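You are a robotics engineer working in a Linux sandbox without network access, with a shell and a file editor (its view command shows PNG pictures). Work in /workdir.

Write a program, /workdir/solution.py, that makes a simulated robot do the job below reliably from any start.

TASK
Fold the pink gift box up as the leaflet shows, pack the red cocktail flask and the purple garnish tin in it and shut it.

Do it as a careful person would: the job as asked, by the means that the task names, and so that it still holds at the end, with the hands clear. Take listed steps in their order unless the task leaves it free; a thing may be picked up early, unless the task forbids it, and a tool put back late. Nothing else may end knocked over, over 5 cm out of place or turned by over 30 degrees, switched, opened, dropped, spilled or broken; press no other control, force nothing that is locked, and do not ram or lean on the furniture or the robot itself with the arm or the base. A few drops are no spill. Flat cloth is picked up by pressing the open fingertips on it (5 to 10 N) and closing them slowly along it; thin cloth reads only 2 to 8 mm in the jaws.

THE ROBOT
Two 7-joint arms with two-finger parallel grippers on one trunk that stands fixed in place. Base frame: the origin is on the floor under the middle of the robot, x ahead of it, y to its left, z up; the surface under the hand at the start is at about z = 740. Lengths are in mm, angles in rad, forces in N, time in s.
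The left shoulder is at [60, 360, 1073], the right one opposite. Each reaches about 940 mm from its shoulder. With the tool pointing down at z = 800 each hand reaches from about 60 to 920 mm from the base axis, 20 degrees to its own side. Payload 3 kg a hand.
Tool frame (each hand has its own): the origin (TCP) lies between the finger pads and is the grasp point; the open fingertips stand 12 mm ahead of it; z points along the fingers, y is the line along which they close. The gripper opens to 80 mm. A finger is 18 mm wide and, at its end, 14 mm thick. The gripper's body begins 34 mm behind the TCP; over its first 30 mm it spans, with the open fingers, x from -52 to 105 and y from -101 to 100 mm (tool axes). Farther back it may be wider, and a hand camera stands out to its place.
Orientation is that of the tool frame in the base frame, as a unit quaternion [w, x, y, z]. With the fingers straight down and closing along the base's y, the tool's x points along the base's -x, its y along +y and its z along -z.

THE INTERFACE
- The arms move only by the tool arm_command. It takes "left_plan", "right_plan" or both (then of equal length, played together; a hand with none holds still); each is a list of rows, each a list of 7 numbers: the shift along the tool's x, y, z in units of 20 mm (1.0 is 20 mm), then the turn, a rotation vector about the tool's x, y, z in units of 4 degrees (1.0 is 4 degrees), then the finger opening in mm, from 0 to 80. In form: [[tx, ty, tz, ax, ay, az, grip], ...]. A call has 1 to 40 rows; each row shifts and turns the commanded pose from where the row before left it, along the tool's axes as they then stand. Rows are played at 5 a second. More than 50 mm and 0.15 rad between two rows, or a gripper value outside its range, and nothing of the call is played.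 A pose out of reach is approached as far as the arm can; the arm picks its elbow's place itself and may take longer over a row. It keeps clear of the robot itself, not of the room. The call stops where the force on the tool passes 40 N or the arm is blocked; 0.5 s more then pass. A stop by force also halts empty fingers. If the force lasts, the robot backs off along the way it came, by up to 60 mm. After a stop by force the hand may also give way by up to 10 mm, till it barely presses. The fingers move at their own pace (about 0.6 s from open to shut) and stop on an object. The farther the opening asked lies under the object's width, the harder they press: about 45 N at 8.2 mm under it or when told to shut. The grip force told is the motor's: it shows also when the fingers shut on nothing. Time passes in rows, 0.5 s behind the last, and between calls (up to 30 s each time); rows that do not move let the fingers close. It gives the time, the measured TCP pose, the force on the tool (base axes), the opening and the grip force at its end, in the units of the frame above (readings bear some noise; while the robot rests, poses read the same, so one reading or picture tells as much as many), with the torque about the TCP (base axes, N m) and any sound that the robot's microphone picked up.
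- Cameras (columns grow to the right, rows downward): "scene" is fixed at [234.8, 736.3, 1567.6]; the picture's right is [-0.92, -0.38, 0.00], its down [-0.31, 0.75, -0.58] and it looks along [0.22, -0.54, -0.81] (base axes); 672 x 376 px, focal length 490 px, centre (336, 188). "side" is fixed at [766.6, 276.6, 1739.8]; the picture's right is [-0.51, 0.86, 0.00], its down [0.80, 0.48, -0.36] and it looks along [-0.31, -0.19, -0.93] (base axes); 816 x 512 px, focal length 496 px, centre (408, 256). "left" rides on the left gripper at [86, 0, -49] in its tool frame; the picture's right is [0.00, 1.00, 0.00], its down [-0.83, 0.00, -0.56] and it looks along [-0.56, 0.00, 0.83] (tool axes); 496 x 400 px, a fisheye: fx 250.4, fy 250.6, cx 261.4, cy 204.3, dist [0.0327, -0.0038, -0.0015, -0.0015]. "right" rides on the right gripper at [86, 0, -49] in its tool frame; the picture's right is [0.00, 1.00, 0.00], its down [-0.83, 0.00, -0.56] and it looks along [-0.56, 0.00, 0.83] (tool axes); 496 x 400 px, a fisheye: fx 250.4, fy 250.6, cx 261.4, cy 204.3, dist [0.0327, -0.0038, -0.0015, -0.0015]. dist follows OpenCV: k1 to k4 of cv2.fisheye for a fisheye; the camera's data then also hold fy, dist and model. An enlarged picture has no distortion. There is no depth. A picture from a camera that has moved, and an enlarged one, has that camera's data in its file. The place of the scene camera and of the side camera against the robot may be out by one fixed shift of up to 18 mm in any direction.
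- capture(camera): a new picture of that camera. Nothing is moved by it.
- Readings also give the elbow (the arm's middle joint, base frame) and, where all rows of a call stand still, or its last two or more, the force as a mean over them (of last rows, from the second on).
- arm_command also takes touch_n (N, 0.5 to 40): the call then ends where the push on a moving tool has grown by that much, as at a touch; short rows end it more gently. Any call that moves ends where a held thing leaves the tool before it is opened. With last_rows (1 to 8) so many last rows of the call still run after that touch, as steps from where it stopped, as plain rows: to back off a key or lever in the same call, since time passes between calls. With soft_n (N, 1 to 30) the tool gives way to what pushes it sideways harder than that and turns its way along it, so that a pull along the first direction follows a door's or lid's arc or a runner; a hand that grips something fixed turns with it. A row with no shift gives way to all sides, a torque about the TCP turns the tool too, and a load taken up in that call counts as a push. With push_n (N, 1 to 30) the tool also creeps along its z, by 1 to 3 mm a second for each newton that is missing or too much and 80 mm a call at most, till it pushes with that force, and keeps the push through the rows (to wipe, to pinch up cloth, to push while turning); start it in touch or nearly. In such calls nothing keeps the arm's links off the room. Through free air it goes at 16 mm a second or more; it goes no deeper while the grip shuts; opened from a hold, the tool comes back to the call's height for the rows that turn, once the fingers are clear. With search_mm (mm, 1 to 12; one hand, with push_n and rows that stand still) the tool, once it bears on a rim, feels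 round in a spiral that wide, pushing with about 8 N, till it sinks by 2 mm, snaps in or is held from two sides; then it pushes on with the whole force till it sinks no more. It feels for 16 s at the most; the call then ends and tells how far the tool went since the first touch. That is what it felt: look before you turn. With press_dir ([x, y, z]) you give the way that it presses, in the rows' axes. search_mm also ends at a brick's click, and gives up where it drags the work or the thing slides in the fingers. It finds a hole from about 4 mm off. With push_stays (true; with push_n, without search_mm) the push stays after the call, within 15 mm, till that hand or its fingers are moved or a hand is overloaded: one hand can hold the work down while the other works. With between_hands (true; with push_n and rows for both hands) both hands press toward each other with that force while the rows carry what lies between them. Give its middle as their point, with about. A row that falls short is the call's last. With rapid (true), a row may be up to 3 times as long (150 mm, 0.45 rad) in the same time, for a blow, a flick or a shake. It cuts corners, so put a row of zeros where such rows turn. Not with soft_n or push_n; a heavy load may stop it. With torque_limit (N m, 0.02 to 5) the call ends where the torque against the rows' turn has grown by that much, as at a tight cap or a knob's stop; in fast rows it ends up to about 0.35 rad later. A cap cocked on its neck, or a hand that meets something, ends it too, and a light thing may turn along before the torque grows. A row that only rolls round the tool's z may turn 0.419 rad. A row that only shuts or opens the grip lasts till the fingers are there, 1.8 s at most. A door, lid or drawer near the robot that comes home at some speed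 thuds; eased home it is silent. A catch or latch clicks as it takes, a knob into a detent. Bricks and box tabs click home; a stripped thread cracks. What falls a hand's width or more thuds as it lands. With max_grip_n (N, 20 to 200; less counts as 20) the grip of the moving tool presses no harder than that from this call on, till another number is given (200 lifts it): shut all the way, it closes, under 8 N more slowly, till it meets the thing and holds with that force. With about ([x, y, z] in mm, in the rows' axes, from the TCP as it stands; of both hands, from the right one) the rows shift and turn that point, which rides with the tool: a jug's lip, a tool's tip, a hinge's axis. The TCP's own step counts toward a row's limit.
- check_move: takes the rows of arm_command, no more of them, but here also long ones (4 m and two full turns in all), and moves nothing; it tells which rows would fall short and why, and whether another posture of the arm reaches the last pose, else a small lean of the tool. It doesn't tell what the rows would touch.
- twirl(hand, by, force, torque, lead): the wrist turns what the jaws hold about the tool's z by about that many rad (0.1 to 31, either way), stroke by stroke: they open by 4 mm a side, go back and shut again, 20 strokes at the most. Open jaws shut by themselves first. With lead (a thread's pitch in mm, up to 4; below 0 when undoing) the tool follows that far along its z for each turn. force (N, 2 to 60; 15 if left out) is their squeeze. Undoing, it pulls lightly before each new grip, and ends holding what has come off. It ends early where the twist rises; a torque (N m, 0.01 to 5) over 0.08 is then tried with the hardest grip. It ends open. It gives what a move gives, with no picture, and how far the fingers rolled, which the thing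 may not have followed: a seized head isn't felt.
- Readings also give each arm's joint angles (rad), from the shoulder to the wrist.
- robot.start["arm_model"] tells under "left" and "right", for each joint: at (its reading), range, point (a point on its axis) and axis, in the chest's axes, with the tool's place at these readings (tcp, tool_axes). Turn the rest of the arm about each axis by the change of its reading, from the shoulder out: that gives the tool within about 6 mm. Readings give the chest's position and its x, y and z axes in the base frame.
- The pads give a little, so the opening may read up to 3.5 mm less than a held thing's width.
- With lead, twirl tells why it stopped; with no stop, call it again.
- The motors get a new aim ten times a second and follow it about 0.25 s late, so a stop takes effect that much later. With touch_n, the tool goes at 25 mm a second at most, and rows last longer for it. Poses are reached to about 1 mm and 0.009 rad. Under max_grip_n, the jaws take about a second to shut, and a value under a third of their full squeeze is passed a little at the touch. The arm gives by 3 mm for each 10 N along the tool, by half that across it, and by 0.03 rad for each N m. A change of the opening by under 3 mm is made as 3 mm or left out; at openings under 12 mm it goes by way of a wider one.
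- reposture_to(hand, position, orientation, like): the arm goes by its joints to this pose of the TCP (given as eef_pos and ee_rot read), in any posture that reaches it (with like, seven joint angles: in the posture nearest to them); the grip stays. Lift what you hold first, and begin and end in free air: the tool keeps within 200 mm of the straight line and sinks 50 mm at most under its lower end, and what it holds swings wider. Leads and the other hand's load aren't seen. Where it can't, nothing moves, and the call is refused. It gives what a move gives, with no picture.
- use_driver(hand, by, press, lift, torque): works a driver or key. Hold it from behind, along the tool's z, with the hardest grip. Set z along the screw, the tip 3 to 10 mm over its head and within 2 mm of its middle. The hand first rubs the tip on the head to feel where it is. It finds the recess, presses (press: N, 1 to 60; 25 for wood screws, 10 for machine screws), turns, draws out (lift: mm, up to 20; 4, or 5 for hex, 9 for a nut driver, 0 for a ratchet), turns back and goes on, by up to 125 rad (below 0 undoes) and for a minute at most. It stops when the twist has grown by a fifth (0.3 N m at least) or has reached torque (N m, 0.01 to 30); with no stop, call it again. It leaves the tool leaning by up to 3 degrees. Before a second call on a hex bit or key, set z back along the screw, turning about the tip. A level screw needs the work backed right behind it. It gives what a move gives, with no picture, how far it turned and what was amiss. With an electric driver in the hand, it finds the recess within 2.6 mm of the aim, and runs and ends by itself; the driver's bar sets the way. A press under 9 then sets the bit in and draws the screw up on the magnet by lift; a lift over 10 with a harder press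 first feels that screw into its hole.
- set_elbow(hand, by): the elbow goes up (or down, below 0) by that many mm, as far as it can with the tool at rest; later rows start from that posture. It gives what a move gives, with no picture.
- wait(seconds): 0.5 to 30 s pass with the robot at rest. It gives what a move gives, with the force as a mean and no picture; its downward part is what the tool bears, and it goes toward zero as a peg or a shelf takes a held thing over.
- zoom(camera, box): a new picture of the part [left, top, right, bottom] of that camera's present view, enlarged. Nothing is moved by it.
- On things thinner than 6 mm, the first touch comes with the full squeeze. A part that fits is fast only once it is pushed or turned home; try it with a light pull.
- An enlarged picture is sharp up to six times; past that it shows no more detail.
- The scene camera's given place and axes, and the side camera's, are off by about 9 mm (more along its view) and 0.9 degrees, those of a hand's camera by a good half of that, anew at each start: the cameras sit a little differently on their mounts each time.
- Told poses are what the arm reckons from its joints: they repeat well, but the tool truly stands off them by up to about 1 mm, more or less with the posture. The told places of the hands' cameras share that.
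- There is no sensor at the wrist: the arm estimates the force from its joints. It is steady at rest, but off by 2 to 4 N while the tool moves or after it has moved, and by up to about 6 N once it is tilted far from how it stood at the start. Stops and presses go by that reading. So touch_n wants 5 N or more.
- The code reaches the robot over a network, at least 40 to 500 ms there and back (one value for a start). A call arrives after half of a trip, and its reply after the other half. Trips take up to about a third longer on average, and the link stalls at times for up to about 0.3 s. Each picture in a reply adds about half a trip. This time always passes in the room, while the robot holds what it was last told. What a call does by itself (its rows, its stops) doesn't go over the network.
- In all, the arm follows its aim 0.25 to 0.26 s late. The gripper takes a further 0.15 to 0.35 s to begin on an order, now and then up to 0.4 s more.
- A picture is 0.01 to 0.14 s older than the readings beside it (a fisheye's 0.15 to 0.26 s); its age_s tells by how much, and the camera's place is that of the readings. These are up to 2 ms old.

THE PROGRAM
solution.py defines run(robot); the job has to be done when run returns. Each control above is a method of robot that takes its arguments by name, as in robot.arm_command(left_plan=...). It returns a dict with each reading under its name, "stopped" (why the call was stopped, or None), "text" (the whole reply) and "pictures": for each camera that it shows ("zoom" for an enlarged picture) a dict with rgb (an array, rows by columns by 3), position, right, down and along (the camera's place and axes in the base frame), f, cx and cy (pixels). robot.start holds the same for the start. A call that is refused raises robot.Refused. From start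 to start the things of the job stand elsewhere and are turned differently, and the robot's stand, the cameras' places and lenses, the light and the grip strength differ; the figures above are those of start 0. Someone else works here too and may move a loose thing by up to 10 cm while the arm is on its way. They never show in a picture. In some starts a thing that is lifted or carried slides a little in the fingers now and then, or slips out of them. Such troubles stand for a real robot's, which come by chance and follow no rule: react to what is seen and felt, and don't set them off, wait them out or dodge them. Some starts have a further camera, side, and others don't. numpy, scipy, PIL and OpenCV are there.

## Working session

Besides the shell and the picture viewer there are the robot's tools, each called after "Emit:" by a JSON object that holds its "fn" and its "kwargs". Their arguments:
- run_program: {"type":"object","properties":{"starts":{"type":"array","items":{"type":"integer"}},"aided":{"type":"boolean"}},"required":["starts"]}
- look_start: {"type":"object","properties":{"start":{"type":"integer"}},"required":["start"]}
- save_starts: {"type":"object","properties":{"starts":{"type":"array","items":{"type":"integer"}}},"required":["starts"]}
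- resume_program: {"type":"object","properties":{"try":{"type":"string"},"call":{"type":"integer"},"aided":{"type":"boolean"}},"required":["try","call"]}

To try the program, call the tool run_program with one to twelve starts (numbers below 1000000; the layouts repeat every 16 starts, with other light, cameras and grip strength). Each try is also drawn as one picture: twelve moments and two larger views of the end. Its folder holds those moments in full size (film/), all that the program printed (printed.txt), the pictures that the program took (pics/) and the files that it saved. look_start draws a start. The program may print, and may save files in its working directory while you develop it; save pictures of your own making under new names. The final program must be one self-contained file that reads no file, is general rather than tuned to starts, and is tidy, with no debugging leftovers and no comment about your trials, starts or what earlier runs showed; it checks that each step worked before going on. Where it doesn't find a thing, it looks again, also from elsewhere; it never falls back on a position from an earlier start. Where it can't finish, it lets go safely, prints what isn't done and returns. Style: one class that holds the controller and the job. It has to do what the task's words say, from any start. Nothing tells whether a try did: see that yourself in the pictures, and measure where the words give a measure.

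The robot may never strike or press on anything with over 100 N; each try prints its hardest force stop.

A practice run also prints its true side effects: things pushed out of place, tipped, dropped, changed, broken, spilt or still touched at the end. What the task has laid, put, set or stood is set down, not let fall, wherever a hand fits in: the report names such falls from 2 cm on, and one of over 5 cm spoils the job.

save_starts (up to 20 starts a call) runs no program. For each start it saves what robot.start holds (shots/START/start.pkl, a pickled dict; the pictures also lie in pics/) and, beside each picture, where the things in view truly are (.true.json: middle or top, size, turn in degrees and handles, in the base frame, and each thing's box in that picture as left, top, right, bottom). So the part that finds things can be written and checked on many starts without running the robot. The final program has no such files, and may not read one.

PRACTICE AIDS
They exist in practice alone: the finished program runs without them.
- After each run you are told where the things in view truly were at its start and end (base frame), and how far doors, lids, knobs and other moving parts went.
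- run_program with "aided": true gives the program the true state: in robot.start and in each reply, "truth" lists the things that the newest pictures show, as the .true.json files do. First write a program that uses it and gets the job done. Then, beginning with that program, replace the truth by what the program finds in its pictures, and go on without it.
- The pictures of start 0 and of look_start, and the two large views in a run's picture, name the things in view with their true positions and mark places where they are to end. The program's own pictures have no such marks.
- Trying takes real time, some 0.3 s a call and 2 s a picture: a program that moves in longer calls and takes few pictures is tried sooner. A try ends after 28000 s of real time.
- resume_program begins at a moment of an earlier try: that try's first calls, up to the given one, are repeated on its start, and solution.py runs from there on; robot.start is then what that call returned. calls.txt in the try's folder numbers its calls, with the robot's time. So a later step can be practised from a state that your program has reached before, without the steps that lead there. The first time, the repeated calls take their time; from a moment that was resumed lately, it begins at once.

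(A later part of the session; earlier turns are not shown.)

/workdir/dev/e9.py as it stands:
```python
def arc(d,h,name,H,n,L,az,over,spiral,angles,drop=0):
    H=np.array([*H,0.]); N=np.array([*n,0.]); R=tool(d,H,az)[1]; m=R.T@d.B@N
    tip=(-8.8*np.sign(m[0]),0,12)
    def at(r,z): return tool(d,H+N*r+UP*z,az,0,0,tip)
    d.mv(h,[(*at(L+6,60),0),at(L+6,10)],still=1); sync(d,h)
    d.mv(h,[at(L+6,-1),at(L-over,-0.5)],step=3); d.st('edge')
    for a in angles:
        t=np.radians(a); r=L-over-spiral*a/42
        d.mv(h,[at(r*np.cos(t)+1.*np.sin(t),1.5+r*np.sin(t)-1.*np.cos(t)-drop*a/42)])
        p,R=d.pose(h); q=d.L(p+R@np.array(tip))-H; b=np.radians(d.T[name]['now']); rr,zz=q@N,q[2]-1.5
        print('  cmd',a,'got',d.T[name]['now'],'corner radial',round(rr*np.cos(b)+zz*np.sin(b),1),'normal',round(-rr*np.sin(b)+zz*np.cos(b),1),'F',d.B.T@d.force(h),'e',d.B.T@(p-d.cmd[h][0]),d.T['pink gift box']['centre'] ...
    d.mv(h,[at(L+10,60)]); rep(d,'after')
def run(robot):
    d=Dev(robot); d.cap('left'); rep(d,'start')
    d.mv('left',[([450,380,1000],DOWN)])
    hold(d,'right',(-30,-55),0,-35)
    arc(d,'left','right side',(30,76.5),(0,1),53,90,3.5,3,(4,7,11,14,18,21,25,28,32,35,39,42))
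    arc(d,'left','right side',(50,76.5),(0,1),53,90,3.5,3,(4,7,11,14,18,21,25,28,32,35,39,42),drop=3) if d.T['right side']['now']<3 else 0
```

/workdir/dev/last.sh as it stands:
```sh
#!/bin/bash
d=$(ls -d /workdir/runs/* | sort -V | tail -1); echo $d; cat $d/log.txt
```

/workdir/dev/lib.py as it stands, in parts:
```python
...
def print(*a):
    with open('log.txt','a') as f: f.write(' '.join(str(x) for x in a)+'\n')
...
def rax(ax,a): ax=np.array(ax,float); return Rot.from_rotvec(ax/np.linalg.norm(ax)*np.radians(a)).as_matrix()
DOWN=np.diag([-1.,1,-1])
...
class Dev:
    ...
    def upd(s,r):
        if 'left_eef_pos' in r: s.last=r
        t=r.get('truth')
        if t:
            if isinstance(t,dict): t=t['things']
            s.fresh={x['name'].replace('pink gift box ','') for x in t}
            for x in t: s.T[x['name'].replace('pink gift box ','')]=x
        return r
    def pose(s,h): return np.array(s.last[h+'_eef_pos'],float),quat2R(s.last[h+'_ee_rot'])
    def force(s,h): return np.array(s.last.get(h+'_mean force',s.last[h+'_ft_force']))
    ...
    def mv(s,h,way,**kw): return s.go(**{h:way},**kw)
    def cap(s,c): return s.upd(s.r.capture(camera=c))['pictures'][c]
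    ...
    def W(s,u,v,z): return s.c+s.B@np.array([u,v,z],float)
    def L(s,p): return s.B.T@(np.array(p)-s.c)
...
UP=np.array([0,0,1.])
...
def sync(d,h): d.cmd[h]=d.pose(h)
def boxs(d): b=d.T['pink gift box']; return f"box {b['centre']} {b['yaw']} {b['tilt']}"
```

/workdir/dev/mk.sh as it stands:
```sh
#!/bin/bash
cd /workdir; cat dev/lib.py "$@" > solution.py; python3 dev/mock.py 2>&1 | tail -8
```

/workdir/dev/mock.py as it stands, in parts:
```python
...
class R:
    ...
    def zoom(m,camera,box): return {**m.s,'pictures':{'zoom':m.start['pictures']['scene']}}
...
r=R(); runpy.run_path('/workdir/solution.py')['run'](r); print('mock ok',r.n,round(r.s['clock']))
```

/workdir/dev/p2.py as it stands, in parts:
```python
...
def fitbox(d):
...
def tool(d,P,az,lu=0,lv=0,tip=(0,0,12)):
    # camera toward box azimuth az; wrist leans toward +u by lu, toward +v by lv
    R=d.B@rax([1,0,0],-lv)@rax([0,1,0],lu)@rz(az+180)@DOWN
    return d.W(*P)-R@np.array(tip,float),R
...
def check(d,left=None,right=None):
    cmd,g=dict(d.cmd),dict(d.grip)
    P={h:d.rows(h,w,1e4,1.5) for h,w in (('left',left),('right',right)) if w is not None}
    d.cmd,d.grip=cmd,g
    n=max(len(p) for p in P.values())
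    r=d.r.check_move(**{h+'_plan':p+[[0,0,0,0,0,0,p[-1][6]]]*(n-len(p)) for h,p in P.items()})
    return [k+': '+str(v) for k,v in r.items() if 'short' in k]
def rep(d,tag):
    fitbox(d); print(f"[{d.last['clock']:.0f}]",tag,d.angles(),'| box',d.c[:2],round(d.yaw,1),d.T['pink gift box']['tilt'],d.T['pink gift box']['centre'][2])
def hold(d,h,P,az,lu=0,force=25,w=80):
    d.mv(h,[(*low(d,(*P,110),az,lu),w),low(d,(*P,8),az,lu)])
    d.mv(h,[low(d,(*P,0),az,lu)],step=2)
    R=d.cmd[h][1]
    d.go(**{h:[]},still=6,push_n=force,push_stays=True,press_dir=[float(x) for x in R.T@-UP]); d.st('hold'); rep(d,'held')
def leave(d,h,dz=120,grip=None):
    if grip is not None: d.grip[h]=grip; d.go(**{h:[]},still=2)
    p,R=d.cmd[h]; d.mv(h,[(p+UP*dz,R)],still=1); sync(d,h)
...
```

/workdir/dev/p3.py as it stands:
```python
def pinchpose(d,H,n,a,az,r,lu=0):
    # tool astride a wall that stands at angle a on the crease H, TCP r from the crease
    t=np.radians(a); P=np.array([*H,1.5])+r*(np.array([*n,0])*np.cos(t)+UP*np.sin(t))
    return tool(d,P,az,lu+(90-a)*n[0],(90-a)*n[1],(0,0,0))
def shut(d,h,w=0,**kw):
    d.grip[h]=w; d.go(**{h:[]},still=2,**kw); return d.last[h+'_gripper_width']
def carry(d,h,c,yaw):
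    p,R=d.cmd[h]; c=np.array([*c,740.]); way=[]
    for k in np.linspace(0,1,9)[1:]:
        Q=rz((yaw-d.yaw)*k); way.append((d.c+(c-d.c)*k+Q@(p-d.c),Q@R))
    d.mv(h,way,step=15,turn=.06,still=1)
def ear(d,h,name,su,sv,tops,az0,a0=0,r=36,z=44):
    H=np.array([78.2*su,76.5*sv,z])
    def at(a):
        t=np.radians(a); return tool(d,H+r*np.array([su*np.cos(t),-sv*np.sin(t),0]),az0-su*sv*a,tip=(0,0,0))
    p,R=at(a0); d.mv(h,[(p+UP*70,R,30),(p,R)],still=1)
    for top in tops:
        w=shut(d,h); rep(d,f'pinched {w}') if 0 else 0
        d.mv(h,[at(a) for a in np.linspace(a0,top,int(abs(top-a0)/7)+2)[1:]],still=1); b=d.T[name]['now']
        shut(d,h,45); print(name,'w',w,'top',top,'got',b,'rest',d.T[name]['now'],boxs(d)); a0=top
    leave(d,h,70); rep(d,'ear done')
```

```bash
cd /workdir && python3 - <<'EOF'
s=open('/workdir/dev/e9.py').read()
s=s[:s.index('def run')]+'''def run(robot):
    d=Dev(robot); d.cap('left'); rep(d,'start')
    d.mv('left',[([450,380,1000],DOWN)])
    hold(d,'right',(-30,-55),0,-35)
    arc(d,'left','right side',(30,76.5),(0,1),53,90,3.5,3,(4,7,11,14,18,21,25,28,32,35,39,42))
'''
s=s.replace("        p,R=d.pose(h); q=","        if a in (14,25,35): d.zoom(h,[180,180,340,340])\n        p,R=d.pose(h); q=")
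open('/workdir/dev/e9.py','w').write(s)
EOF
dev/mk.sh dev/p2.py dev/e9.py
```

```text
mock ok 19 27
```

Emit:
{"fn": "run_program", "kwargs": {"starts": [10], "aided": true}}

```text
start 10: the program ran to its end; ended at 24 s after 23 calls; force stops 1, the hardest at 40 N; side effects: gift box is still touched; gift box left side is still touched; picture: runs/016_start10/film.png
truly, at the start (base frame, mm): pink gift box middle [651.0, 149.0, 741.0], turned -165.0 degrees; red cocktail flask middle [637.0, -246.0, 749.0], turned -106.0 degrees; pink gift box inside top [651.0, 147.0, 743.0], turned -165.0 degrees; purple garnish tin middle [806.0, -267.0, 748.0], turned 112.0 degrees; pink gift box right front ear middle [524.0, 226.0, 741.0], turned to -0.0 degrees (shut 90.0, open 0.0); pink gift box wall top middle [615.0, 282.0, 741.0], turned to -0.0 degrees (shut 90.0, open 0.0); pink gift box front wall middle [623.0, 253.0, 741.0], turned to -0.0 degrees (shut 90.0, open 0.0); pink gift box inner wall middle [607.0, 311.0, 741.0], turned to -0.0 degrees (shut 90.0, open 0.0); pink gift box right side middle [551.0, 122.0, 741.0], turned to -0.0 degrees (shut 90.0, open 0.0); pink gift box left front ear middle [723.0, 279.0, 741.0], turned to -0.0 degrees (shut 90.0, open 0.0); pink gift box right lid wing middle [617.0, -82.0, 741.0], turned to 0.0 degrees (shut 90.0, open 0.0); pink gift box lid flap middle [731.0, -150.0, 741.0], turned to 0.0 degrees (shut 90.0, open 0.0); pink gift box left side middle [751.0, 176.0, 741.0], turned to -0.0 degrees (shut 90.0, open 0.0); pink gift box right back ear middle [579.0, 18.0, 741.0], turned to 0.0 degrees (shut 90.0, open 0.0); pink gift box lid middle [706.0, -55.0, 741.0], turned to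 0.0 degrees (shut 90.0, open 0.0); pink gift box back wall middle [679.0, 44.0, 741.0], turned to -0.0 degrees (shut 90.0, open 0.0)
truly, at the end (base frame, mm): pink gift box middle [656.0, 151.0, 741.0], turned -165.0 degrees; red cocktail flask middle [637.0, -246.0, 749.0], turned -106.0 degrees; pink gift box inside top [656.0, 149.0, 743.0], turned -165.0 degrees; purple garnish tin middle [806.0, -267.0, 748.0], turned 112.0 degrees; pink gift box left side middle [756.0, 177.0, 741.0], turned to 0.0 degrees (shut 90.0, open 0.0); pink gift box right side middle [556.0, 125.0, 742.0], turned to 1.1 degrees (shut 90.0, open 0.0); pink gift box left back ear middle [783.0, 73.0, 742.0], turned to 0.1 degrees (shut 90.0, open 0.0); pink gift box back wall middle [683.0, 46.0, 741.0], turned to 0.0 degrees (shut 90.0, open 0.0); pink gift box right front ear middle [529.0, 229.0, 742.0], turned to -0.0 degrees (shut 90.0, open 0.0); pink gift box left front ear middle [729.0, 281.0, 741.0], turned to 0.0 degrees (shut 90.0, open 0.0); pink gift box front wall middle [629.0, 256.0, 741.0], turned to 0.0 degrees (shut 90.0, open 0.0); pink gift box right back ear middle [583.0, 21.0, 742.0], turned to 0.0 degrees (shut 90.0, open 0.0); pink gift box wall top middle [621.0, 285.0, 741.0], turned to -0.0 degrees (shut 90.0, open 0.0); pink gift box left lid wing middle [799.0, -34.0, 742.0], turned to 0.0 degrees (shut 90.0, open 0.0); pink gift box lid middle [709.0, -54.0, 741.0], turned to -0.0 degrees (shut 90.0, open 0.0); pink gift box inner wall middle [614.0, 313.0, 741.0], turned to -0.0 degrees (shut 90.0, open 0.0)
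truly, parts that move: pink gift box right front ear turns from 90 (shut) to 0 (open) degrees: -0 at the start, -0 to -0 on the way, -0 at the end; pink gift box wall top turns from 90 (shut) to 0 (open) degrees: -0 at the start, -0 to -0 on the way, -0 at the end; pink gift box front wall turns from 90 (shut) to 0 (open) degrees: -0 at the start, -0 to -0 on the way, 0 at the end; pink gift box inner wall turns from 90 (shut) to 0 (open) degrees: -0 at the start, -0 to -0 on the way, -0 at the end; pink gift box right side turns from 90 (shut) to 0 (open) degrees: -0 at the start, -0 to 2.7 on the way, 1.1 at the end; pink gift box left front ear turns from 90 (shut) to 0 (open) degrees: -0 at the start, -0 to -0 on the way, 0 at the end; pink gift box right lid wing turns from 90 (shut) to 0 (open) degrees: 0 at the start, 0 to 0 on the way, 0 at the end; pink gift box lid flap turns from 90 (shut) to 0 (open) degrees: 0 at the start, 0 to 0 on the way, 0 at the end
```

```bash
cd /workdir && dev/last.sh | cut -c1-260; ls runs/016*/pics
```

```text
/workdir/runs/016_start10
[0] start bw=-0 fw=-0 iw=-0 lfe=-0 ls=-0 l=0 lf=0 rbe=0 rfe=-0 rlw=0 rs=-0 wt=-0 | box [651.  148.9] 105.1 0 741.0
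[8] hold | l [275.6 134.6 259.5] err[ 0.2  0.7 -0.5] F[-0.8 -0.8 -0.7] g80.0 | r [-28.6 -57.5  17.9] err[0. 0. 0.] F[-0.3  9.4 21.1] g80.0
[8] held bw=0 fw=-0 iw=-0 lbe=0 lfe=0 llw=0 ls=0 l=-0 lf=0 rbe=0 rfe=-0 rlw=0 rs=0 wt=-0 | box [653.  149.8] 105.1 0 741.0
  STOP stopped in row 6 (left hand): the force on the tool passed its limit at 40 N (the readings are from after the stop); the commanded pose is now the measured one
[13] edge | l [ 30.8 143.8  12.3] err[0. 0. 0.] F[ 0.4 -0.2  1.4] g0.0 | r [-29.4 -56.5  18.4] err[-0.4 -1.2  0.5] F[1.4 0.9 0.6] g80.0
  cmd 4 got 0.3 corner radial 50.2 normal 1.2 F [ 0.1  3.  -2.7] e [ 0.8  1.  -0.9] [655.0, 151.0, 741.0]
  cmd 7 got 2.7 corner radial 49.5 normal 2.0 F [ 0.1  3.6 -2.2] e [-0.2  0.6 -0.7] [656.0, 151.0, 741.0]
  cmd 11 got 1.1 corner radial 48.0 normal 6.5 F [-1.   1.1 -1.5] e [-0.2 -0.1 -0.9] [656.0, 151.0, 741.0]
  cmd 14 got 1.1 corner radial 47.2 normal 9.7 F [-1.   1.  -0.6] e [-0.3 -0.3 -0.2] [656.0, 151.0, 741.0]
  cmd 18 got 1.1 corner radial 46.4 normal 12.8 F [ 0.1  1.3 -1.9] e [ 0.   0.  -0.2] [656.0, 150.0, 741.0]
  cmd 21 got 1.1 corner radial 45.1 normal 15.0 F [-0.   1.4 -1.5] e [-0.6 -0.4 -0.4] [656.0, 151.0, 741.0]
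  cmd 25 got 1.1 corner radial 44.4 normal 18.0 F [ 0.4  1.2 -2. ] e [-0.   0.4 -0.5] [656.0, 151.0, 741.0]
  cmd 28 got 1.1 corner radial 42.4 normal 20.2 F [ 0.2  0.6 -1.6] e [ 0.3 -0.4 -0.4] [656.0, 151.0, 741.0]
  cmd 32 got 1.1 corner radial 40.7 normal 22.9 F [-0.1  0.7 -2.2] e [-0.3 -0.3 -0.5] [656.0, 151.0, 741.0]
  cmd 35 got 1.1 corner radial 39.9 normal 25.0 F [-0.2  1.6 -2.4] e [ 0.3  0.3 -0.3] [656.0, 151.0, 741.0]
  cmd 39 got 1.1 corner radial 37.5 normal 27.5 F [-0.1  0.9 -1.6] e [-0.   0.1 -0.4] [656.0, 151.0, 741.0]
  cmd 42 got 1.1 corner radial 36.1 normal 29.1 F [ 0.6  0.9 -1.8] e [ 0.2  0.3 -0.6] [656.0, 151.0, 741.0]
[24] after bw=0 fw=0 iw=-0 lbe=0 lfe=0 llw=0 ls=0 l=-0 lf=0 rbe=0 rfe=-0 rlw=0 rs=1 wt=-0 | box [655.8 151. ] 104.6 0 741.0
000_left.json
000_left.png
000_right.json
000_right.png
000_scene.json
000_scene.png
000_side.json
000_side.png
001_left.json
001_left.png
014_zoom.json
014_zoom.png
019_zoom.json
019_zoom.png
024_zoom.json
024_zoom.png
```

```bash
cd /workdir
cat > dev/e9.py <<'EOF'
def arc(d,h,name,H,n,L,az,over,spiral,angles,drop=0,pics=()):
    fitbox(d); H=np.array([*H,0.]); N=np.array([*n,0.]); R=tool(d,H,az)[1]; m=R.T@d.B@N
    tip=(-8.8*np.sign(m[0]),0,12)
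    def at(r,z): return tool(d,H+N*r+UP*z,az,0,0,tip)
    def where():
        p,R=d.pose(h); q=d.L(p+R@np.array(tip))-H; return q@N,q[2]
    d.mv(h,[(*at(L+3,60),0),at(L+3,5)],still=1); sync(d,h)
    d.mv(h,[at(L+3,-1.5)],step=1.3); z0=where()[1]; print('table',z0,d.B.T@d.force(h))
    d.mv(h,[at(L+3,z0+.2)]); print('unload',where(),d.B.T@d.force(h))
    d.mv(h,[at(L-over,z0+.2)],step=1); print('edge',where(),d.B.T@d.force(h))
    for a in angles:
        t=np.radians(a); r=L-over-spiral*a/42
        d.mv(h,[at(r*np.cos(t)+1.*np.sin(t),z0+1.5+r*np.sin(t)-1.*np.cos(t)-drop*a/42)])
        if a in pics: d.zoom(h,[180,180,340,340])
        fitbox(d) if 0 else 0
        b=np.radians(d.T[name]['now']); rr,zz=where(); zz-=1.5+z0
        print('  cmd',a,'got',d.T[name]['now'],'corner radial',round(rr*np.cos(b)+zz*np.sin(b),1),'normal',round(-rr*np.sin(b)+zz*np.cos(b),1),'F',d.B.T@d.force(h),'e',d.B.T@(d.pose(h)[0]-d.cmd[h][0]),d.T['pink gift box']['centre'],d.T['pink gift box']['tilt'])
    d.mv(h,[at(L+10,60)]); rep(d,'after')
def run(robot):
    d=Dev(robot); d.cap('left'); rep(d,'start')
    d.mv('left',[([450,380,1000],DOWN)])
    hold(d,'right',(-30,-55),0,-35)
    arc(d,'left','right side',(30,76.5),(0,1),53,90,3.5,3,(4,7,11,14,18,21,25,28,32,35,39,42),pics=(14,25,35))
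EOF
dev/mk.sh dev/p2.py dev/e9.py
```

```text
mock ok 21 29
```

Emit:
{"fn": "run_program", "kwargs": {"starts": [10], "aided": true}}

```text
start 10: the program ran to its end; ended at 27 s after 25 calls; force stops 0; side effects: gift box is still touched; gift box left side is still touched; picture: runs/017_start10/film.png
truly, at the start (base frame, mm): pink gift box middle [651.0, 149.0, 741.0], turned -165.0 degrees; red cocktail flask middle [637.0, -246.0, 749.0], turned -106.0 degrees; pink gift box inside top [651.0, 147.0, 743.0], turned -165.0 degrees; purple garnish tin middle [806.0, -267.0, 748.0], turned 112.0 degrees; pink gift box right front ear middle [524.0, 226.0, 741.0], turned to -0.0 degrees (shut 90.0, open 0.0); pink gift box wall top middle [615.0, 282.0, 741.0], turned to -0.0 degrees (shut 90.0, open 0.0); pink gift box front wall middle [623.0, 253.0, 741.0], turned to -0.0 degrees (shut 90.0, open 0.0); pink gift box inner wall middle [607.0, 311.0, 741.0], turned to -0.0 degrees (shut 90.0, open 0.0); pink gift box right side middle [551.0, 122.0, 741.0], turned to -0.0 degrees (shut 90.0, open 0.0); pink gift box left front ear middle [723.0, 279.0, 741.0], turned to -0.0 degrees (shut 90.0, open 0.0); pink gift box right lid wing middle [617.0, -82.0, 741.0], turned to 0.0 degrees (shut 90.0, open 0.0); pink gift box lid flap middle [731.0, -150.0, 741.0], turned to 0.0 degrees (shut 90.0, open 0.0); pink gift box left side middle [751.0, 176.0, 741.0], turned to -0.0 degrees (shut 90.0, open 0.0); pink gift box right back ear middle [579.0, 18.0, 741.0], turned to 0.0 degrees (shut 90.0, open 0.0); pink gift box lid middle [706.0, -55.0, 741.0], turned to 0.0 degrees (shut 90.0, open 0.0); pink gift box back wall middle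 [679.0, 44.0, 741.0], turned to -0.0 degrees (shut 90.0, open 0.0)
truly, at the end (base frame, mm): pink gift box middle [654.0, 150.0, 741.0], turned -165.0 degrees; red cocktail flask middle [637.0, -246.0, 749.0], turned -106.0 degrees; pink gift box inside top [655.0, 149.0, 743.0], turned -165.0 degrees; purple garnish tin middle [806.0, -267.0, 748.0], turned 112.0 degrees; pink gift box left side middle [754.0, 177.0, 741.0], turned to 0.0 degrees (shut 90.0, open 0.0); pink gift box right side middle [554.0, 124.0, 741.0], turned to 0.0 degrees (shut 90.0, open 0.0); pink gift box left back ear middle [781.0, 73.0, 742.0], turned to 0.2 degrees (shut 90.0, open 0.0); pink gift box back wall middle [682.0, 46.0, 741.0], turned to 0.1 degrees (shut 90.0, open 0.0); pink gift box right front ear middle [527.0, 228.0, 742.0], turned to -0.0 degrees (shut 90.0, open 0.0); pink gift box left front ear middle [726.0, 281.0, 742.0], turned to 0.0 degrees (shut 90.0, open 0.0); pink gift box front wall middle [627.0, 255.0, 741.0], turned to -0.0 degrees (shut 90.0, open 0.0); pink gift box right back ear middle [582.0, 20.0, 742.0], turned to 0.1 degrees (shut 90.0, open 0.0); pink gift box wall top middle [619.0, 284.0, 742.0], turned to -0.0 degrees (shut 90.0, open 0.0); pink gift box left lid wing middle [798.0, -34.0, 742.0], turned to 0.0 degrees (shut 90.0, open 0.0); pink gift box lid middle [708.0, -54.0, 742.0], turned to -0.1 degrees (shut 90.0, open 0.0); pink gift box inner wall middle [611.0, 312.0, 742.0], turned to -0.0 degrees (shut 90.0, open 0.0)
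truly, parts that move: pink gift box right front ear turns from 90 (shut) to 0 (open) degrees: -0 at the start, -0 to -0 on the way, -0 at the end; pink gift box wall top turns from 90 (shut) to 0 (open) degrees: -0 at the start, -0 to -0 on the way, -0 at the end; pink gift box front wall turns from 90 (shut) to 0 (open) degrees: -0 at the start, -0 to -0 on the way, -0 at the end; pink gift box inner wall turns from 90 (shut) to 0 (open) degrees: -0 at the start, -0 to -0 on the way, -0 at the end; pink gift box right side turns from 90 (shut) to 0 (open) degrees: -0 at the start, -0 to 9.6 on the way, 0 at the end; pink gift box left front ear turns from 90 (shut) to 0 (open) degrees: -0 at the start, -0 to -0 on the way, 0 at the end; pink gift box right lid wing turns from 90 (shut) to 0 (open) degrees: 0 at the start, 0 to 0 on the way, 0 at the end; pink gift box lid flap turns from 90 (shut) to 0 (open) degrees: 0 at the start, 0 to 0 on the way, 0 at the end
```

```bash
cd /workdir && dev/last.sh | cut -c1-260; python3 -c "
import cv2,glob,numpy as np
f=sorted(glob.glob('runs/017*/pics/*zoom.png')); cv2.imwrite('dev/a.png',np.hstack([cv2.imread(x) for x in f]))"
```

```text
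/workdir/runs/017_start10
[0] start bw=-0 fw=-0 iw=-0 lfe=-0 ls=-0 l=0 lf=0 rbe=0 rfe=-0 rlw=0 rs=-0 wt=-0 | box [651.  148.9] 105.1 0 741.0
[8] hold | l [275.6 134.6 259.5] err[ 0.2  0.7 -0.5] F[-1.  -0.9 -0.7] g80.0 | r [-28.5 -57.8  17.9] err[0. 0. 0.] F[-0.6  9.3 21.1] g80.0
[8] held bw=0 fw=-0 iw=-0 lbe=0 lfe=0 llw=0 ls=0 l=-0 lf=0 rbe=0 rfe=-0 rlw=0 rs=0 wt=-0 | box [653.  149.9] 105.1 0 741.0
table 0.2999999999999545 [0.9 1.  4.5]
unload (np.float64(55.43368768040463), np.float64(0.5977166715204021)) [-0.7  0.2  0.6]
edge (np.float64(52.44925430073775), np.float64(0.24788910390191177)) [-0.5  6.7  2.5]
  cmd 4 got 2.9 corner radial 52.0 normal -1.4 F [-0.6  5.   0.1] e [ 0.2  2.8 -1.1] [654.0, 150.0, 741.0] 0
  cmd 7 got 5.1 corner radial 52.0 normal -1.2 F [-0.6  5.6  0.3] e [ 0.8  3.  -1.5] [654.0, 150.0, 741.0] 0
  cmd 11 got 7.5 corner radial 51.6 normal -0.6 F [ 0.8  6.7 -0.6] e [ 0.2  3.1 -2.1] [654.0, 150.0, 741.0] 0
  cmd 14 got 9.6 corner radial 51.4 normal -0.1 F [ 1.1  6.1 -0.4] e [ 0.1  3.3 -2.3] [654.0, 150.0, 741.0] 0
  cmd 18 got 9.6 corner radial 51.2 normal 4.0 F [ 0.1  0.9 -0.9] e [ 0.1  3.5 -1.4] [654.0, 150.0, 741.0] 0
  cmd 21 got 0.0 corner radial 45.5 normal 16.3 F [-0.2 -0.1 -0.3] e [-0.2  0.3  0. ] [654.0, 150.0, 741.0] 0
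  cmd 25 got 0.0 corner radial 43.5 normal 18.9 F [ 0.2 -0.9  0.2] e [-0.1 -0.1 -0.4] [654.0, 150.0, 741.0] 0
  cmd 28 got 0.0 corner radial 43.2 normal 21.3 F [ 0.1 -1.3 -0.2] e [ 0.3  0.8 -0.1] [654.0, 150.0, 741.0] 0
  cmd 32 got 0.0 corner radial 40.9 normal 23.8 F [ 0.3  0.2 -1. ] e [-0.2  0.3 -0.4] [654.0, 150.0, 741.0] 0
  cmd 35 got 0.0 corner radial 39.1 normal 26.6 F [-0.5 -0.4 -0.1] e [0.5 0.1 0.5] [654.0, 150.0, 741.0] 0
  cmd 39 got 0.0 corner radial 37.4 normal 28.8 F [-1.7 -0.2 -0.6] e [0.  0.5 0.2] [654.0, 150.0, 741.0] 0
  cmd 42 got 0.0 corner radial 35.6 normal 30.1 F [-0.7  0.4 -0.7] e [-0.3  0.4 -0.3] [654.0, 150.0, 741.0] 0
[27] after bw=0 fw=-0 iw=-0 lbe=0 lfe=0 llw=0 ls=0 l=-0 lf=0 rbe=0 rfe=-0 rlw=0 rs=0 wt=-0 | box [654.1 150.2] 104.8 0 741.0
```

View /workdir/dev/a.png

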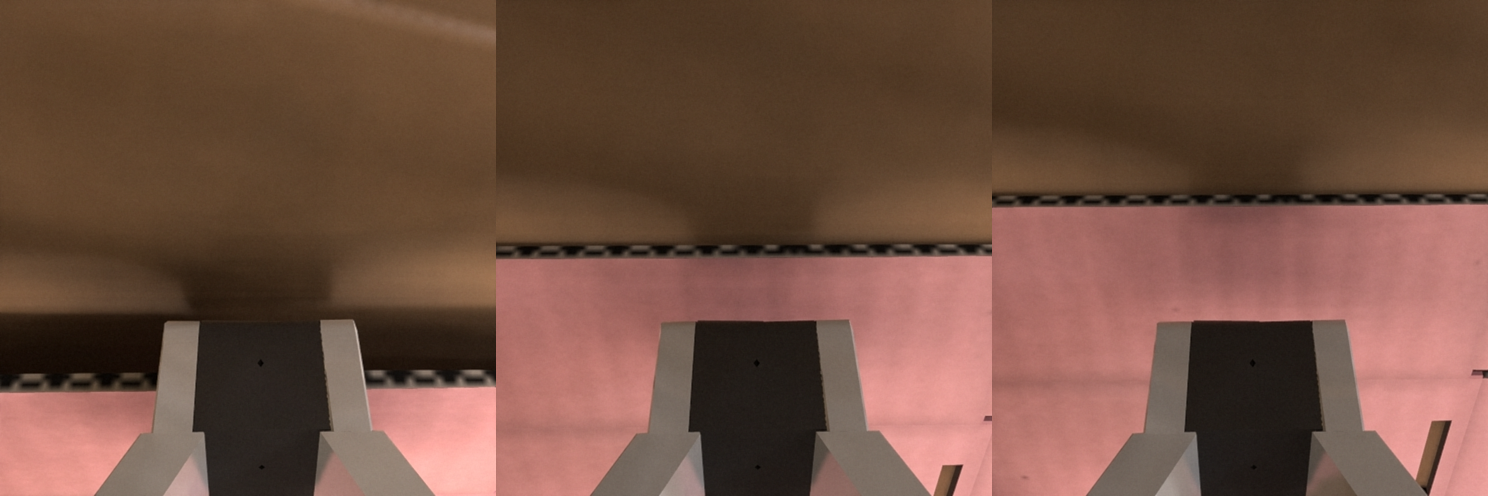

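```bash
cd /workdir && cat >> dev/p3.py <<'EOF'
def prise(d,h,name,H,n,L,az,tops,over=5,w=60,lift=9,sw=3.,first=1,zt=None,fine=False):
    fitbox(d); H=np.array([*H,0.]); N=np.array([*n,0.]); E=np.cross(N,UP)*first; R0=tool(d,H,az)[1]
    sx=-np.sign(R0[:,0]@d.B@N); sy=np.sign(R0[:,1]@d.B@E); s=w/2+7
    def at(which,r,z,roll,yaw):
        # which=+1 lifting finger, -1 taking finger; roll raises the lifting finger, yaw puts it ahead
        R=rax(d.B@np.cross(E,-N),yaw)@rax(d.B@np.cross(E,UP),roll)@R0
        return d.W(*(H+N*r+UP*z+E*s*which))-R@np.array([8.8*sx,s*sy*which,12]),R
    def where(which):
        p,R=d.pose(h); q=d.L(p+R@np.array([8.8*sx,s*sy*which,12]))-H; return np.array([q@N,q[2]])
    d.mv(h,[(*at(1,L+4,90,-1,sw),w),at(1,L+4,5,-1,sw)],still=1); sync(d,h)
    d.mv(h,[at(1,L+4,-1.5,-1,sw)],step=1.3); z0=where(1)[1]; F=d.B.T@d.force(h)
    d.mv(h,[at(1,L+4,z0+.3,-1,sw)]+[at(1,r,z0+.3,-1,sw) for r in np.arange(L+3,L-over-.1,-1)]); print(name,'table',round(z0,1),F,'edge',where(1),d.B.T@d.force(h))
    roll=np.degrees(np.arcsin((lift-1)/(2*s))); r1=np.sqrt(L*L-lift*lift)-over
    way=[at(1,L-over,z0+lift/2,roll/2-.5,sw),at(1,r1,z0+lift,roll,sw),at(1,r1,z0+lift,roll,0),at(-1,r1,z0+1.5,roll,-sw)]
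    zt=zt or .66*L; gap=lift-1
    for a in (17,25,33,41,49):
        t=np.radians(a); way.append(at(-1,(L-over)*np.cos(t),min(zt,L*np.sin(t)-gap),roll*(49-a)/40,-sw*(49-a)/40))
    def face(a):
        t=np.radians(a); return at(-1,L*np.cos(t)+1.4*np.sin(t) if a<90 else (zt-1.5)/np.tan(t)+1.4/np.sin(t),zt,0,0)
    if fine:
        for q in way: d.mv(h,[q]); print('   ',d.T[name]['now'],where(1),where(-1),d.B.T@d.force(h),d.T['pink gift box']['centre'])
        way=[]
    else: d.mv(h,way); print('   ',d.T[name]['now'],where(1),where(-1),d.B.T@d.force(h),d.T['pink gift box']['centre'])
    for top in tops:
        d.mv(h,[face(top)],step=8); a=d.T[name]['now']; F=d.B.T@d.force(h)
        d.mv(h,[face(max(50,top-35))],step=10); print('   top',top,'got',a,F,'rest',d.T[name]['now'],boxs(d))
    leave(d,h,60); rep(d,'  rest')
    return d.T[name]['now']
EOF
cat > dev/e10.py <<'EOF'
def run(robot):
    d=Dev(robot); d.cap('left'); rep(d,'start')
    d.mv('left',[([450,380,1000],DOWN)])
    hold(d,'right',(-30,-55),0,-35)
    if prise(d,'left','right side',(30,76.5),(0,1),53,90,[80,90,100,110],fine=True)<60: return
    d.upd(d.r.wait(seconds=10)); rep(d,'later')
    d.mv('left',[tool(d,(120,150,200),90)])
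    leave(d,'right'); d.mv('right',[([450,-250,1000],DOWN)])
    a=d.T['right side']['now']
    d.mv('left',[(*pinchpose(d,(0,76.5),(0,1),a,0,110),40),pinchpose(d,(0,76.5),(0,1),a,0,43)],still=1)
    print('pinch',shut(d,'left')); rep(d,'pinched')
    carry(d,'left',(560,190),90); rep(d,'carried')
    leave(d,'left',100,40); d.cap('left'); rep(d,'left')
    d.mv('left',[tool(d,(200,0,200),90)])
    a=d.T['right side']['now']
    for lu in (-15,-25,-35):
      for az in (0,180):
        print(lu,az,check(d,right=[pinchpose(d,(-30,76.5),(0,1),a,az,120,lu),pinchpose(d,(-30,76.5),(0,1),a,az,46,lu)],left=[d.cmd['left']]*2+[tool(d,(30,-140,100),90),tool(d,(30,-140,0),90),tool(d,(30,-65,36),90)]))
EOF
dev/mk.sh dev/p2.py dev/p3.py dev/e10.py
```

```text
mock ok 25 38
```

Emit:
{"fn": "run_program", "kwargs": {"starts": [10], "aided": true}}

```text
start 10: the program ran to its end; ended at 36 s after 26 calls; force stops 0; side effects: gift box is still touched; gift box left side is still touched; picture: runs/018_start10/film.png
truly, at the start (base frame, mm): pink gift box middle [651.0, 149.0, 741.0], turned -165.0 degrees; red cocktail flask middle [637.0, -246.0, 749.0], turned -106.0 degrees; pink gift box inside top [651.0, 147.0, 743.0], turned -165.0 degrees; purple garnish tin middle [806.0, -267.0, 748.0], turned 112.0 degrees; pink gift box right front ear middle [524.0, 226.0, 741.0], turned to -0.0 degrees (shut 90.0, open 0.0); pink gift box wall top middle [615.0, 282.0, 741.0], turned to -0.0 degrees (shut 90.0, open 0.0); pink gift box front wall middle [623.0, 253.0, 741.0], turned to -0.0 degrees (shut 90.0, open 0.0); pink gift box inner wall middle [607.0, 311.0, 741.0], turned to -0.0 degrees (shut 90.0, open 0.0); pink gift box right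 side middle [551.0, 122.0, 741.0], turned to -0.0 degrees (shut 90.0, open 0.0); pink gift box left front ear middle [723.0, 279.0, 741.0], turned to -0.0 degrees (shut 90.0, open 0.0); pink gift box right lid wing middle [617.0, -82.0, 741.0], turned to 0.0 degrees (shut 90.0, open 0.0); pink gift box lid flap middle [731.0, -150.0, 741.0], turned to 0.0 degrees (shut 90.0, open 0.0); pink gift box left side middle [751.0, 176.0, 741.0], turned to -0.0 degrees (shut 90.0, open 0.0); pink gift box right back ear middle [579.0, 18.0, 741.0], turned to 0.0 degrees (shut 90.0, open 0.0); pink gift box lid middle [706.0, -55.0, 741.0], turned to 0.0 degrees (shut 90.0, open 0.0); pink gift box back wall middle [679.0, 44.0, 741.0], turned to -0.0 degrees (shut 90.0, open 0.0)
truly, at the end (base frame, mm): pink gift box middle [657.0, 151.0, 741.0], turned -166.0 degrees; red cocktail flask middle [637.0, -246.0, 749.0], turned -106.0 degrees; pink gift box inside top [658.0, 149.0, 743.0], turned -166.0 degrees; purple garnish tin middle [806.0, -267.0, 748.0], turned 112.0 degrees; pink gift box left side middle [758.0, 176.0, 741.0], turned to 0.0 degrees (shut 90.0, open 0.0); pink gift box left back ear middle [784.0, 72.0, 742.0], turned to 0.2 degrees (shut 90.0, open 0.0); pink gift box back wall middle [684.0, 46.0, 741.0], turned to 0.1 degrees (shut 90.0, open 0.0); pink gift box right side middle [558.0, 125.0, 747.0], turned to 11.6 degrees (shut 90.0, open 0.0); pink gift box right front ear middle [532.0, 230.0, 747.0], turned to 0.0 degrees (shut 90.0, open 0.0); pink gift box left front ear middle [731.0, 280.0, 742.0], turned to 0.0 degrees (shut 90.0, open 0.0); pink gift box front wall middle [631.0, 256.0, 742.0], turned to 0.2 degrees (shut 90.0,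 open 0.0); pink gift box right back ear middle [585.0, 21.0, 747.0], turned to 0.0 degrees (shut 90.0, open 0.0); pink gift box wall top middle [624.0, 285.0, 742.0], turned to -0.0 degrees (shut 90.0, open 0.0); pink gift box left lid wing middle [800.0, -35.0, 742.0], turned to 0.0 degrees (shut 90.0, open 0.0); pink gift box lid middle [709.0, -54.0, 742.0], turned to -0.1 degrees (shut 90.0, open 0.0); pink gift box inner wall middle [616.0, 313.0, 742.0], turned to -0.0 degrees (shut 90.0, open 0.0)
truly, parts that move: pink gift box right front ear turns from 90 (shut) to 0 (open) degrees: -0 at the start, -0 to -0 on the way, 0 at the end; pink gift box wall top turns from 90 (shut) to 0 (open) degrees: -0 at the start, -0 to -0 on the way, -0 at the end; pink gift box front wall turns from 90 (shut) to 0 (open) degrees: -0 at the start, -0 to 0.3 on the way, 0.2 at the end; pink gift box inner wall turns from 90 (shut) to 0 (open) degrees: -0 at the start, -0 to -0 on the way, -0 at the end; pink gift box right side turns from 90 (shut) to 0 (open) degrees: -0 at the start, -0 to 34.7 on the way, 11.6 at the end; pink gift box left front ear turns from 90 (shut) to 0 (open) degrees: -0 at the start, -0 to -0 on the way, 0 at the end; pink gift box right lid wing turns from 90 (shut) to 0 (open) degrees: 0 at the start, 0 to 0 on the way, 0 at the end; pink gift box lid flap turns from 90 (shut) to 0 (open) degrees: 0 at the start, 0 to 0 on the way, 0 at the end
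```

```bash
cd /workdir && dev/last.sh | cut -c1-260
```

```text
/workdir/runs/018_start10
[0] start bw=-0 fw=-0 iw=-0 lfe=-0 ls=-0 l=0 lf=0 rbe=0 rfe=-0 rlw=0 rs=-0 wt=-0 | box [651.  148.9] 105.1 0 741.0
[8] hold | l [275.6 134.6 259.5] err[ 0.2  0.7 -0.5] F[-1.  -0.9 -0.7] g80.0 | r [-28.5 -57.8  17.9] err[0. 0. 0.] F[-0.6  9.3 21.1] g80.0
[8] held bw=0 fw=-0 iw=-0 lbe=0 lfe=0 llw=0 ls=0 l=-0 lf=0 rbe=0 rfe=-0 rlw=0 rs=0 wt=-0 | box [653.  149.9] 105.1 0 741.0
right side table 0.4 [ 1.8 -0.2  3.8] edge [51.   0.7] [0.5 6.7 1.6]
    3.8 [50.4  3.9] [53.8  0.6] [2.1 6.1 1.1] [655.0, 150.0, 741.0]
    8.2 [49.6  8.4] [53.3  0.9] [2.4 8.6 2.1] [655.0, 150.0, 741.0]
    0.3 [49.8  8.8] [50.4  1.1] [0.  6.9 1.3] [655.0, 151.0, 741.0]
    0.3 [53.2  9.2] [50.4  1.2] [0.1 5.4 0.5] [655.0, 151.0, 741.0]
    4.8 [52.3 12. ] [49.9  5.1] [ 0.8  7.9 -1. ] [655.0, 151.0, 741.0]
    12.3 [49.8 17.2] [48.5 12.1] [ 1.4 10.4 -2.3] [656.0, 151.0, 741.0]
    19.0 [46.4 22. ] [46.5 18.4] [ 1.4 14.5 -1.7] [656.0, 151.0, 741.0]
    27.8 [42.  27.9] [42.9 26.1] [ 3.  17.7  4.3] [656.0, 151.0, 741.0]
    34.7 [37.2 32.8] [38.3 32.5] [ 3.  18.7  6.2] [657.0, 151.0, 741.0]
   top 80 got 11.6 [-0.3  0.3  0. ] rest 11.6 box [658.0, 151.0, 741.0] -166.0 0
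   top 90 got 11.6 [ 0.5 -1.9 -0.1] rest 11.6 box [658.0, 151.0, 741.0] -166.0 0
   top 100 got 11.6 [ 0.5 -0.5 -1.1] rest 11.6 box [658.0, 151.0, 741.0] -166.0 0
   top 110 got 11.6 [1.  1.2 1. ] rest 11.6 box [658.0, 151.0, 741.0] -166.0 0
[36]   rest bw=0 fw=0 iw=-0 lbe=0 lfe=0 llw=0 ls=0 l=-0 lf=0 rbe=0 rfe=0 rlw=0 rs=12 wt=-0 | box [657.5 150.8] 104.3 0 741.0
```

```bash
cd /workdir
sed -i 's/tops,over=5,w=60/tops,over=8.5,w=60/' dev/p3.py && sed -i 's/,fine=True)<60/)<60/; s/(-30,-55),0,-35)/(-30,-55),0,-35,30)/' dev/e10.py && dev/mk.sh dev/p2.py dev/p3.py dev/e10.py
```

```text
mock ok 17 34
```

Emit:
{"fn": "run_program", "kwargs": {"starts": [10], "aided": true}}

```text
start 10: the program ran to its end; ended at 30 s after 18 calls; force stops 1, the hardest at 40 N; side effects: gift box is still touched; gift box left side is still touched; picture: runs/019_start10/film.png
truly, at the start (base frame, mm): pink gift box middle [651.0, 149.0, 741.0], turned -165.0 degrees; red cocktail flask middle [637.0, -246.0, 749.0], turned -106.0 degrees; pink gift box inside top [651.0, 147.0, 743.0], turned -165.0 degrees; purple garnish tin middle [806.0, -267.0, 748.0], turned 112.0 degrees; pink gift box right front ear middle [524.0, 226.0, 741.0], turned to -0.0 degrees (shut 90.0, open 0.0); pink gift box wall top middle [615.0, 282.0, 741.0], turned to -0.0 degrees (shut 90.0, open 0.0); pink gift box front wall middle [623.0, 253.0, 741.0], turned to -0.0 degrees (shut 90.0, open 0.0); pink gift box inner wall middle [607.0, 311.0, 741.0], turned to -0.0 degrees (shut 90.0, open 0.0); pink gift box right side middle [551.0, 122.0, 741.0], turned to -0.0 degrees (shut 90.0, open 0.0); pink gift box left front ear middle [723.0, 279.0, 741.0], turned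 to -0.0 degrees (shut 90.0, open 0.0); pink gift box right lid wing middle [617.0, -82.0, 741.0], turned to 0.0 degrees (shut 90.0, open 0.0); pink gift box lid flap middle [731.0, -150.0, 741.0], turned to 0.0 degrees (shut 90.0, open 0.0); pink gift box left side middle [751.0, 176.0, 741.0], turned to -0.0 degrees (shut 90.0, open 0.0); pink gift box right back ear middle [579.0, 18.0, 741.0], turned to 0.0 degrees (shut 90.0, open 0.0); pink gift box lid middle [706.0, -55.0, 741.0], turned to 0.0 degrees (shut 90.0, open 0.0); pink gift box back wall middle [679.0, 44.0, 741.0], turned to -0.0 degrees (shut 90.0, open 0.0)
truly, at the end (base frame, mm): pink gift box middle [669.0, 152.0, 741.0], turned -168.0 degrees; red cocktail flask middle [637.0, -246.0, 749.0], turned -106.0 degrees; pink gift box inside top [669.0, 150.0, 743.0], turned -168.0 degrees; purple garnish tin middle [806.0, -267.0, 748.0], turned 112.0 degrees; pink gift box left side middle [769.0, 173.0, 741.0], turned to 0.0 degrees (shut 90.0, open 0.0); pink gift box back wall middle [691.0, 46.0, 741.0], turned to 0.0 degrees (shut 90.0, open 0.0); pink gift box left back ear middle [792.0, 68.0, 742.0], turned to 0.4 degrees (shut 90.0, open 0.0); pink gift box right side middle [568.0, 130.0, 744.0], turned to 5.6 degrees (shut 90.0, open 0.0); pink gift box right front ear middle [545.0, 235.0, 744.0], turned to -0.0 degrees (shut 90.0, open 0.0); pink gift box front wall middle [646.0, 257.0, 742.0], turned to 0.1 degrees (shut 90.0, open 0.0); pink gift box left front ear middle [747.0, 278.0, 742.0], turned to 0.0 degrees (shut 90.0, open 0.0); pink gift box right back ear middle [591.0, 25.0, 744.0], turned to 0.0 degrees (shut 90.0, open 0.0); pink gift box wall top middle [640.0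, 287.0, 742.0], turned to 0.0 degrees (shut 90.0, open 0.0); pink gift box lid middle [713.0, -55.0, 741.0], turned to -0.0 degrees (shut 90.0, open 0.0); pink gift box left lid wing middle [804.0, -39.0, 742.0], turned to 0.3 degrees (shut 90.0, open 0.0); pink gift box inner wall middle [633.0, 316.0, 742.0], turned to 0.0 degrees (shut 90.0, open 0.0)
truly, parts that move: pink gift box right front ear turns from 90 (shut) to 0 (open) degrees: -0 at the start, -0 to -0 on the way, -0 at the end; pink gift box wall top turns from 90 (shut) to 0 (open) degrees: -0 at the start, -0 to -0 on the way, 0 at the end; pink gift box front wall turns from 90 (shut) to 0 (open) degrees: -0 at the start, -0 to 0.2 on the way, 0.1 at the end; pink gift box inner wall turns from 90 (shut) to 0 (open) degrees: -0 at the start, -0 to -0 on the way, 0 at the end; pink gift box right side turns from 90 (shut) to 0 (open) degrees: -0 at the start, -0 to 25.4 on the way, 5.6 at the end; pink gift box left front ear turns from 90 (shut) to 0 (open) degrees: -0 at the start, -0 to -0 on the way, 0 at the end; pink gift box right lid wing turns from 90 (shut) to 0 (open) degrees: 0 at the start, 0 to 0 on the way, 0 at the end; pink gift box lid flap turns from 90 (shut) to 0 (open) degrees: 0 at the start, 0 to 0 on the way, 0 at the end
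```

```bash
cd /workdir && dev/last.sh | cut -c1-260
```

```text
/workdir/runs/019_start10
[0] start bw=-0 fw=-0 iw=-0 lfe=-0 ls=-0 l=0 lf=0 rbe=0 rfe=-0 rlw=0 rs=-0 wt=-0 | box [651.  148.9] 105.1 0 741.0
  STOP stopped in row 4 (right hand): the force on the tool passed its limit at 40 N (the readings are from after the stop); the commanded pose is now the measured one
[8] hold | l [275.4 134.1 259.1] err[-0.   0.2 -0.9] F[-0.8 -0.8 -0.7] g80.0 | r [-28.7 -58.   18.3] err[0. 0. 0.] F[-0.4  7.5 16.2] g80.0
[8] held bw=0 fw=0 iw=0 lbe=0 lfe=0 llw=0 ls=0 l=-0 lf=0 rbe=0 rfe=-0 rlw=0 rs=0 wt=0 | box [653.4 149.9] 105.0 0 741.0
right side table 0.4 [1.3 0.9 3.4] edge [46.3  0.6] [0.6 4.4 0.9]
    25.4 [31.1 30.6] [31.5 29.8] [ 0.1  4.9 -2.6] [669.0, 151.0, 743.0]
   top 80 got 5.6 [ 0.8 -0.5 -1. ] rest 5.6 box [669.0, 151.0, 741.0] -168.0 0
   top 90 got 5.6 [-0.3  1.2  0.7] rest 5.6 box [669.0, 151.0, 741.0] -168.0 0
   top 100 got 5.6 [-1.6 -0.6 -1. ] rest 5.6 box [669.0, 151.0, 741.0] -168.0 0
   top 110 got 5.6 [ 0.  -0.6 -1.4] rest 5.6 box [669.0, 151.0, 741.0] -168.0 0
[30]   rest bw=0 fw=0 iw=0 lbe=0 lfe=0 llw=0 ls=0 l=-0 lf=0 rbe=0 rfe=-0 rlw=0 rs=6 wt=0 | box [668.6 151.7] 102.2 0 741.0
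```

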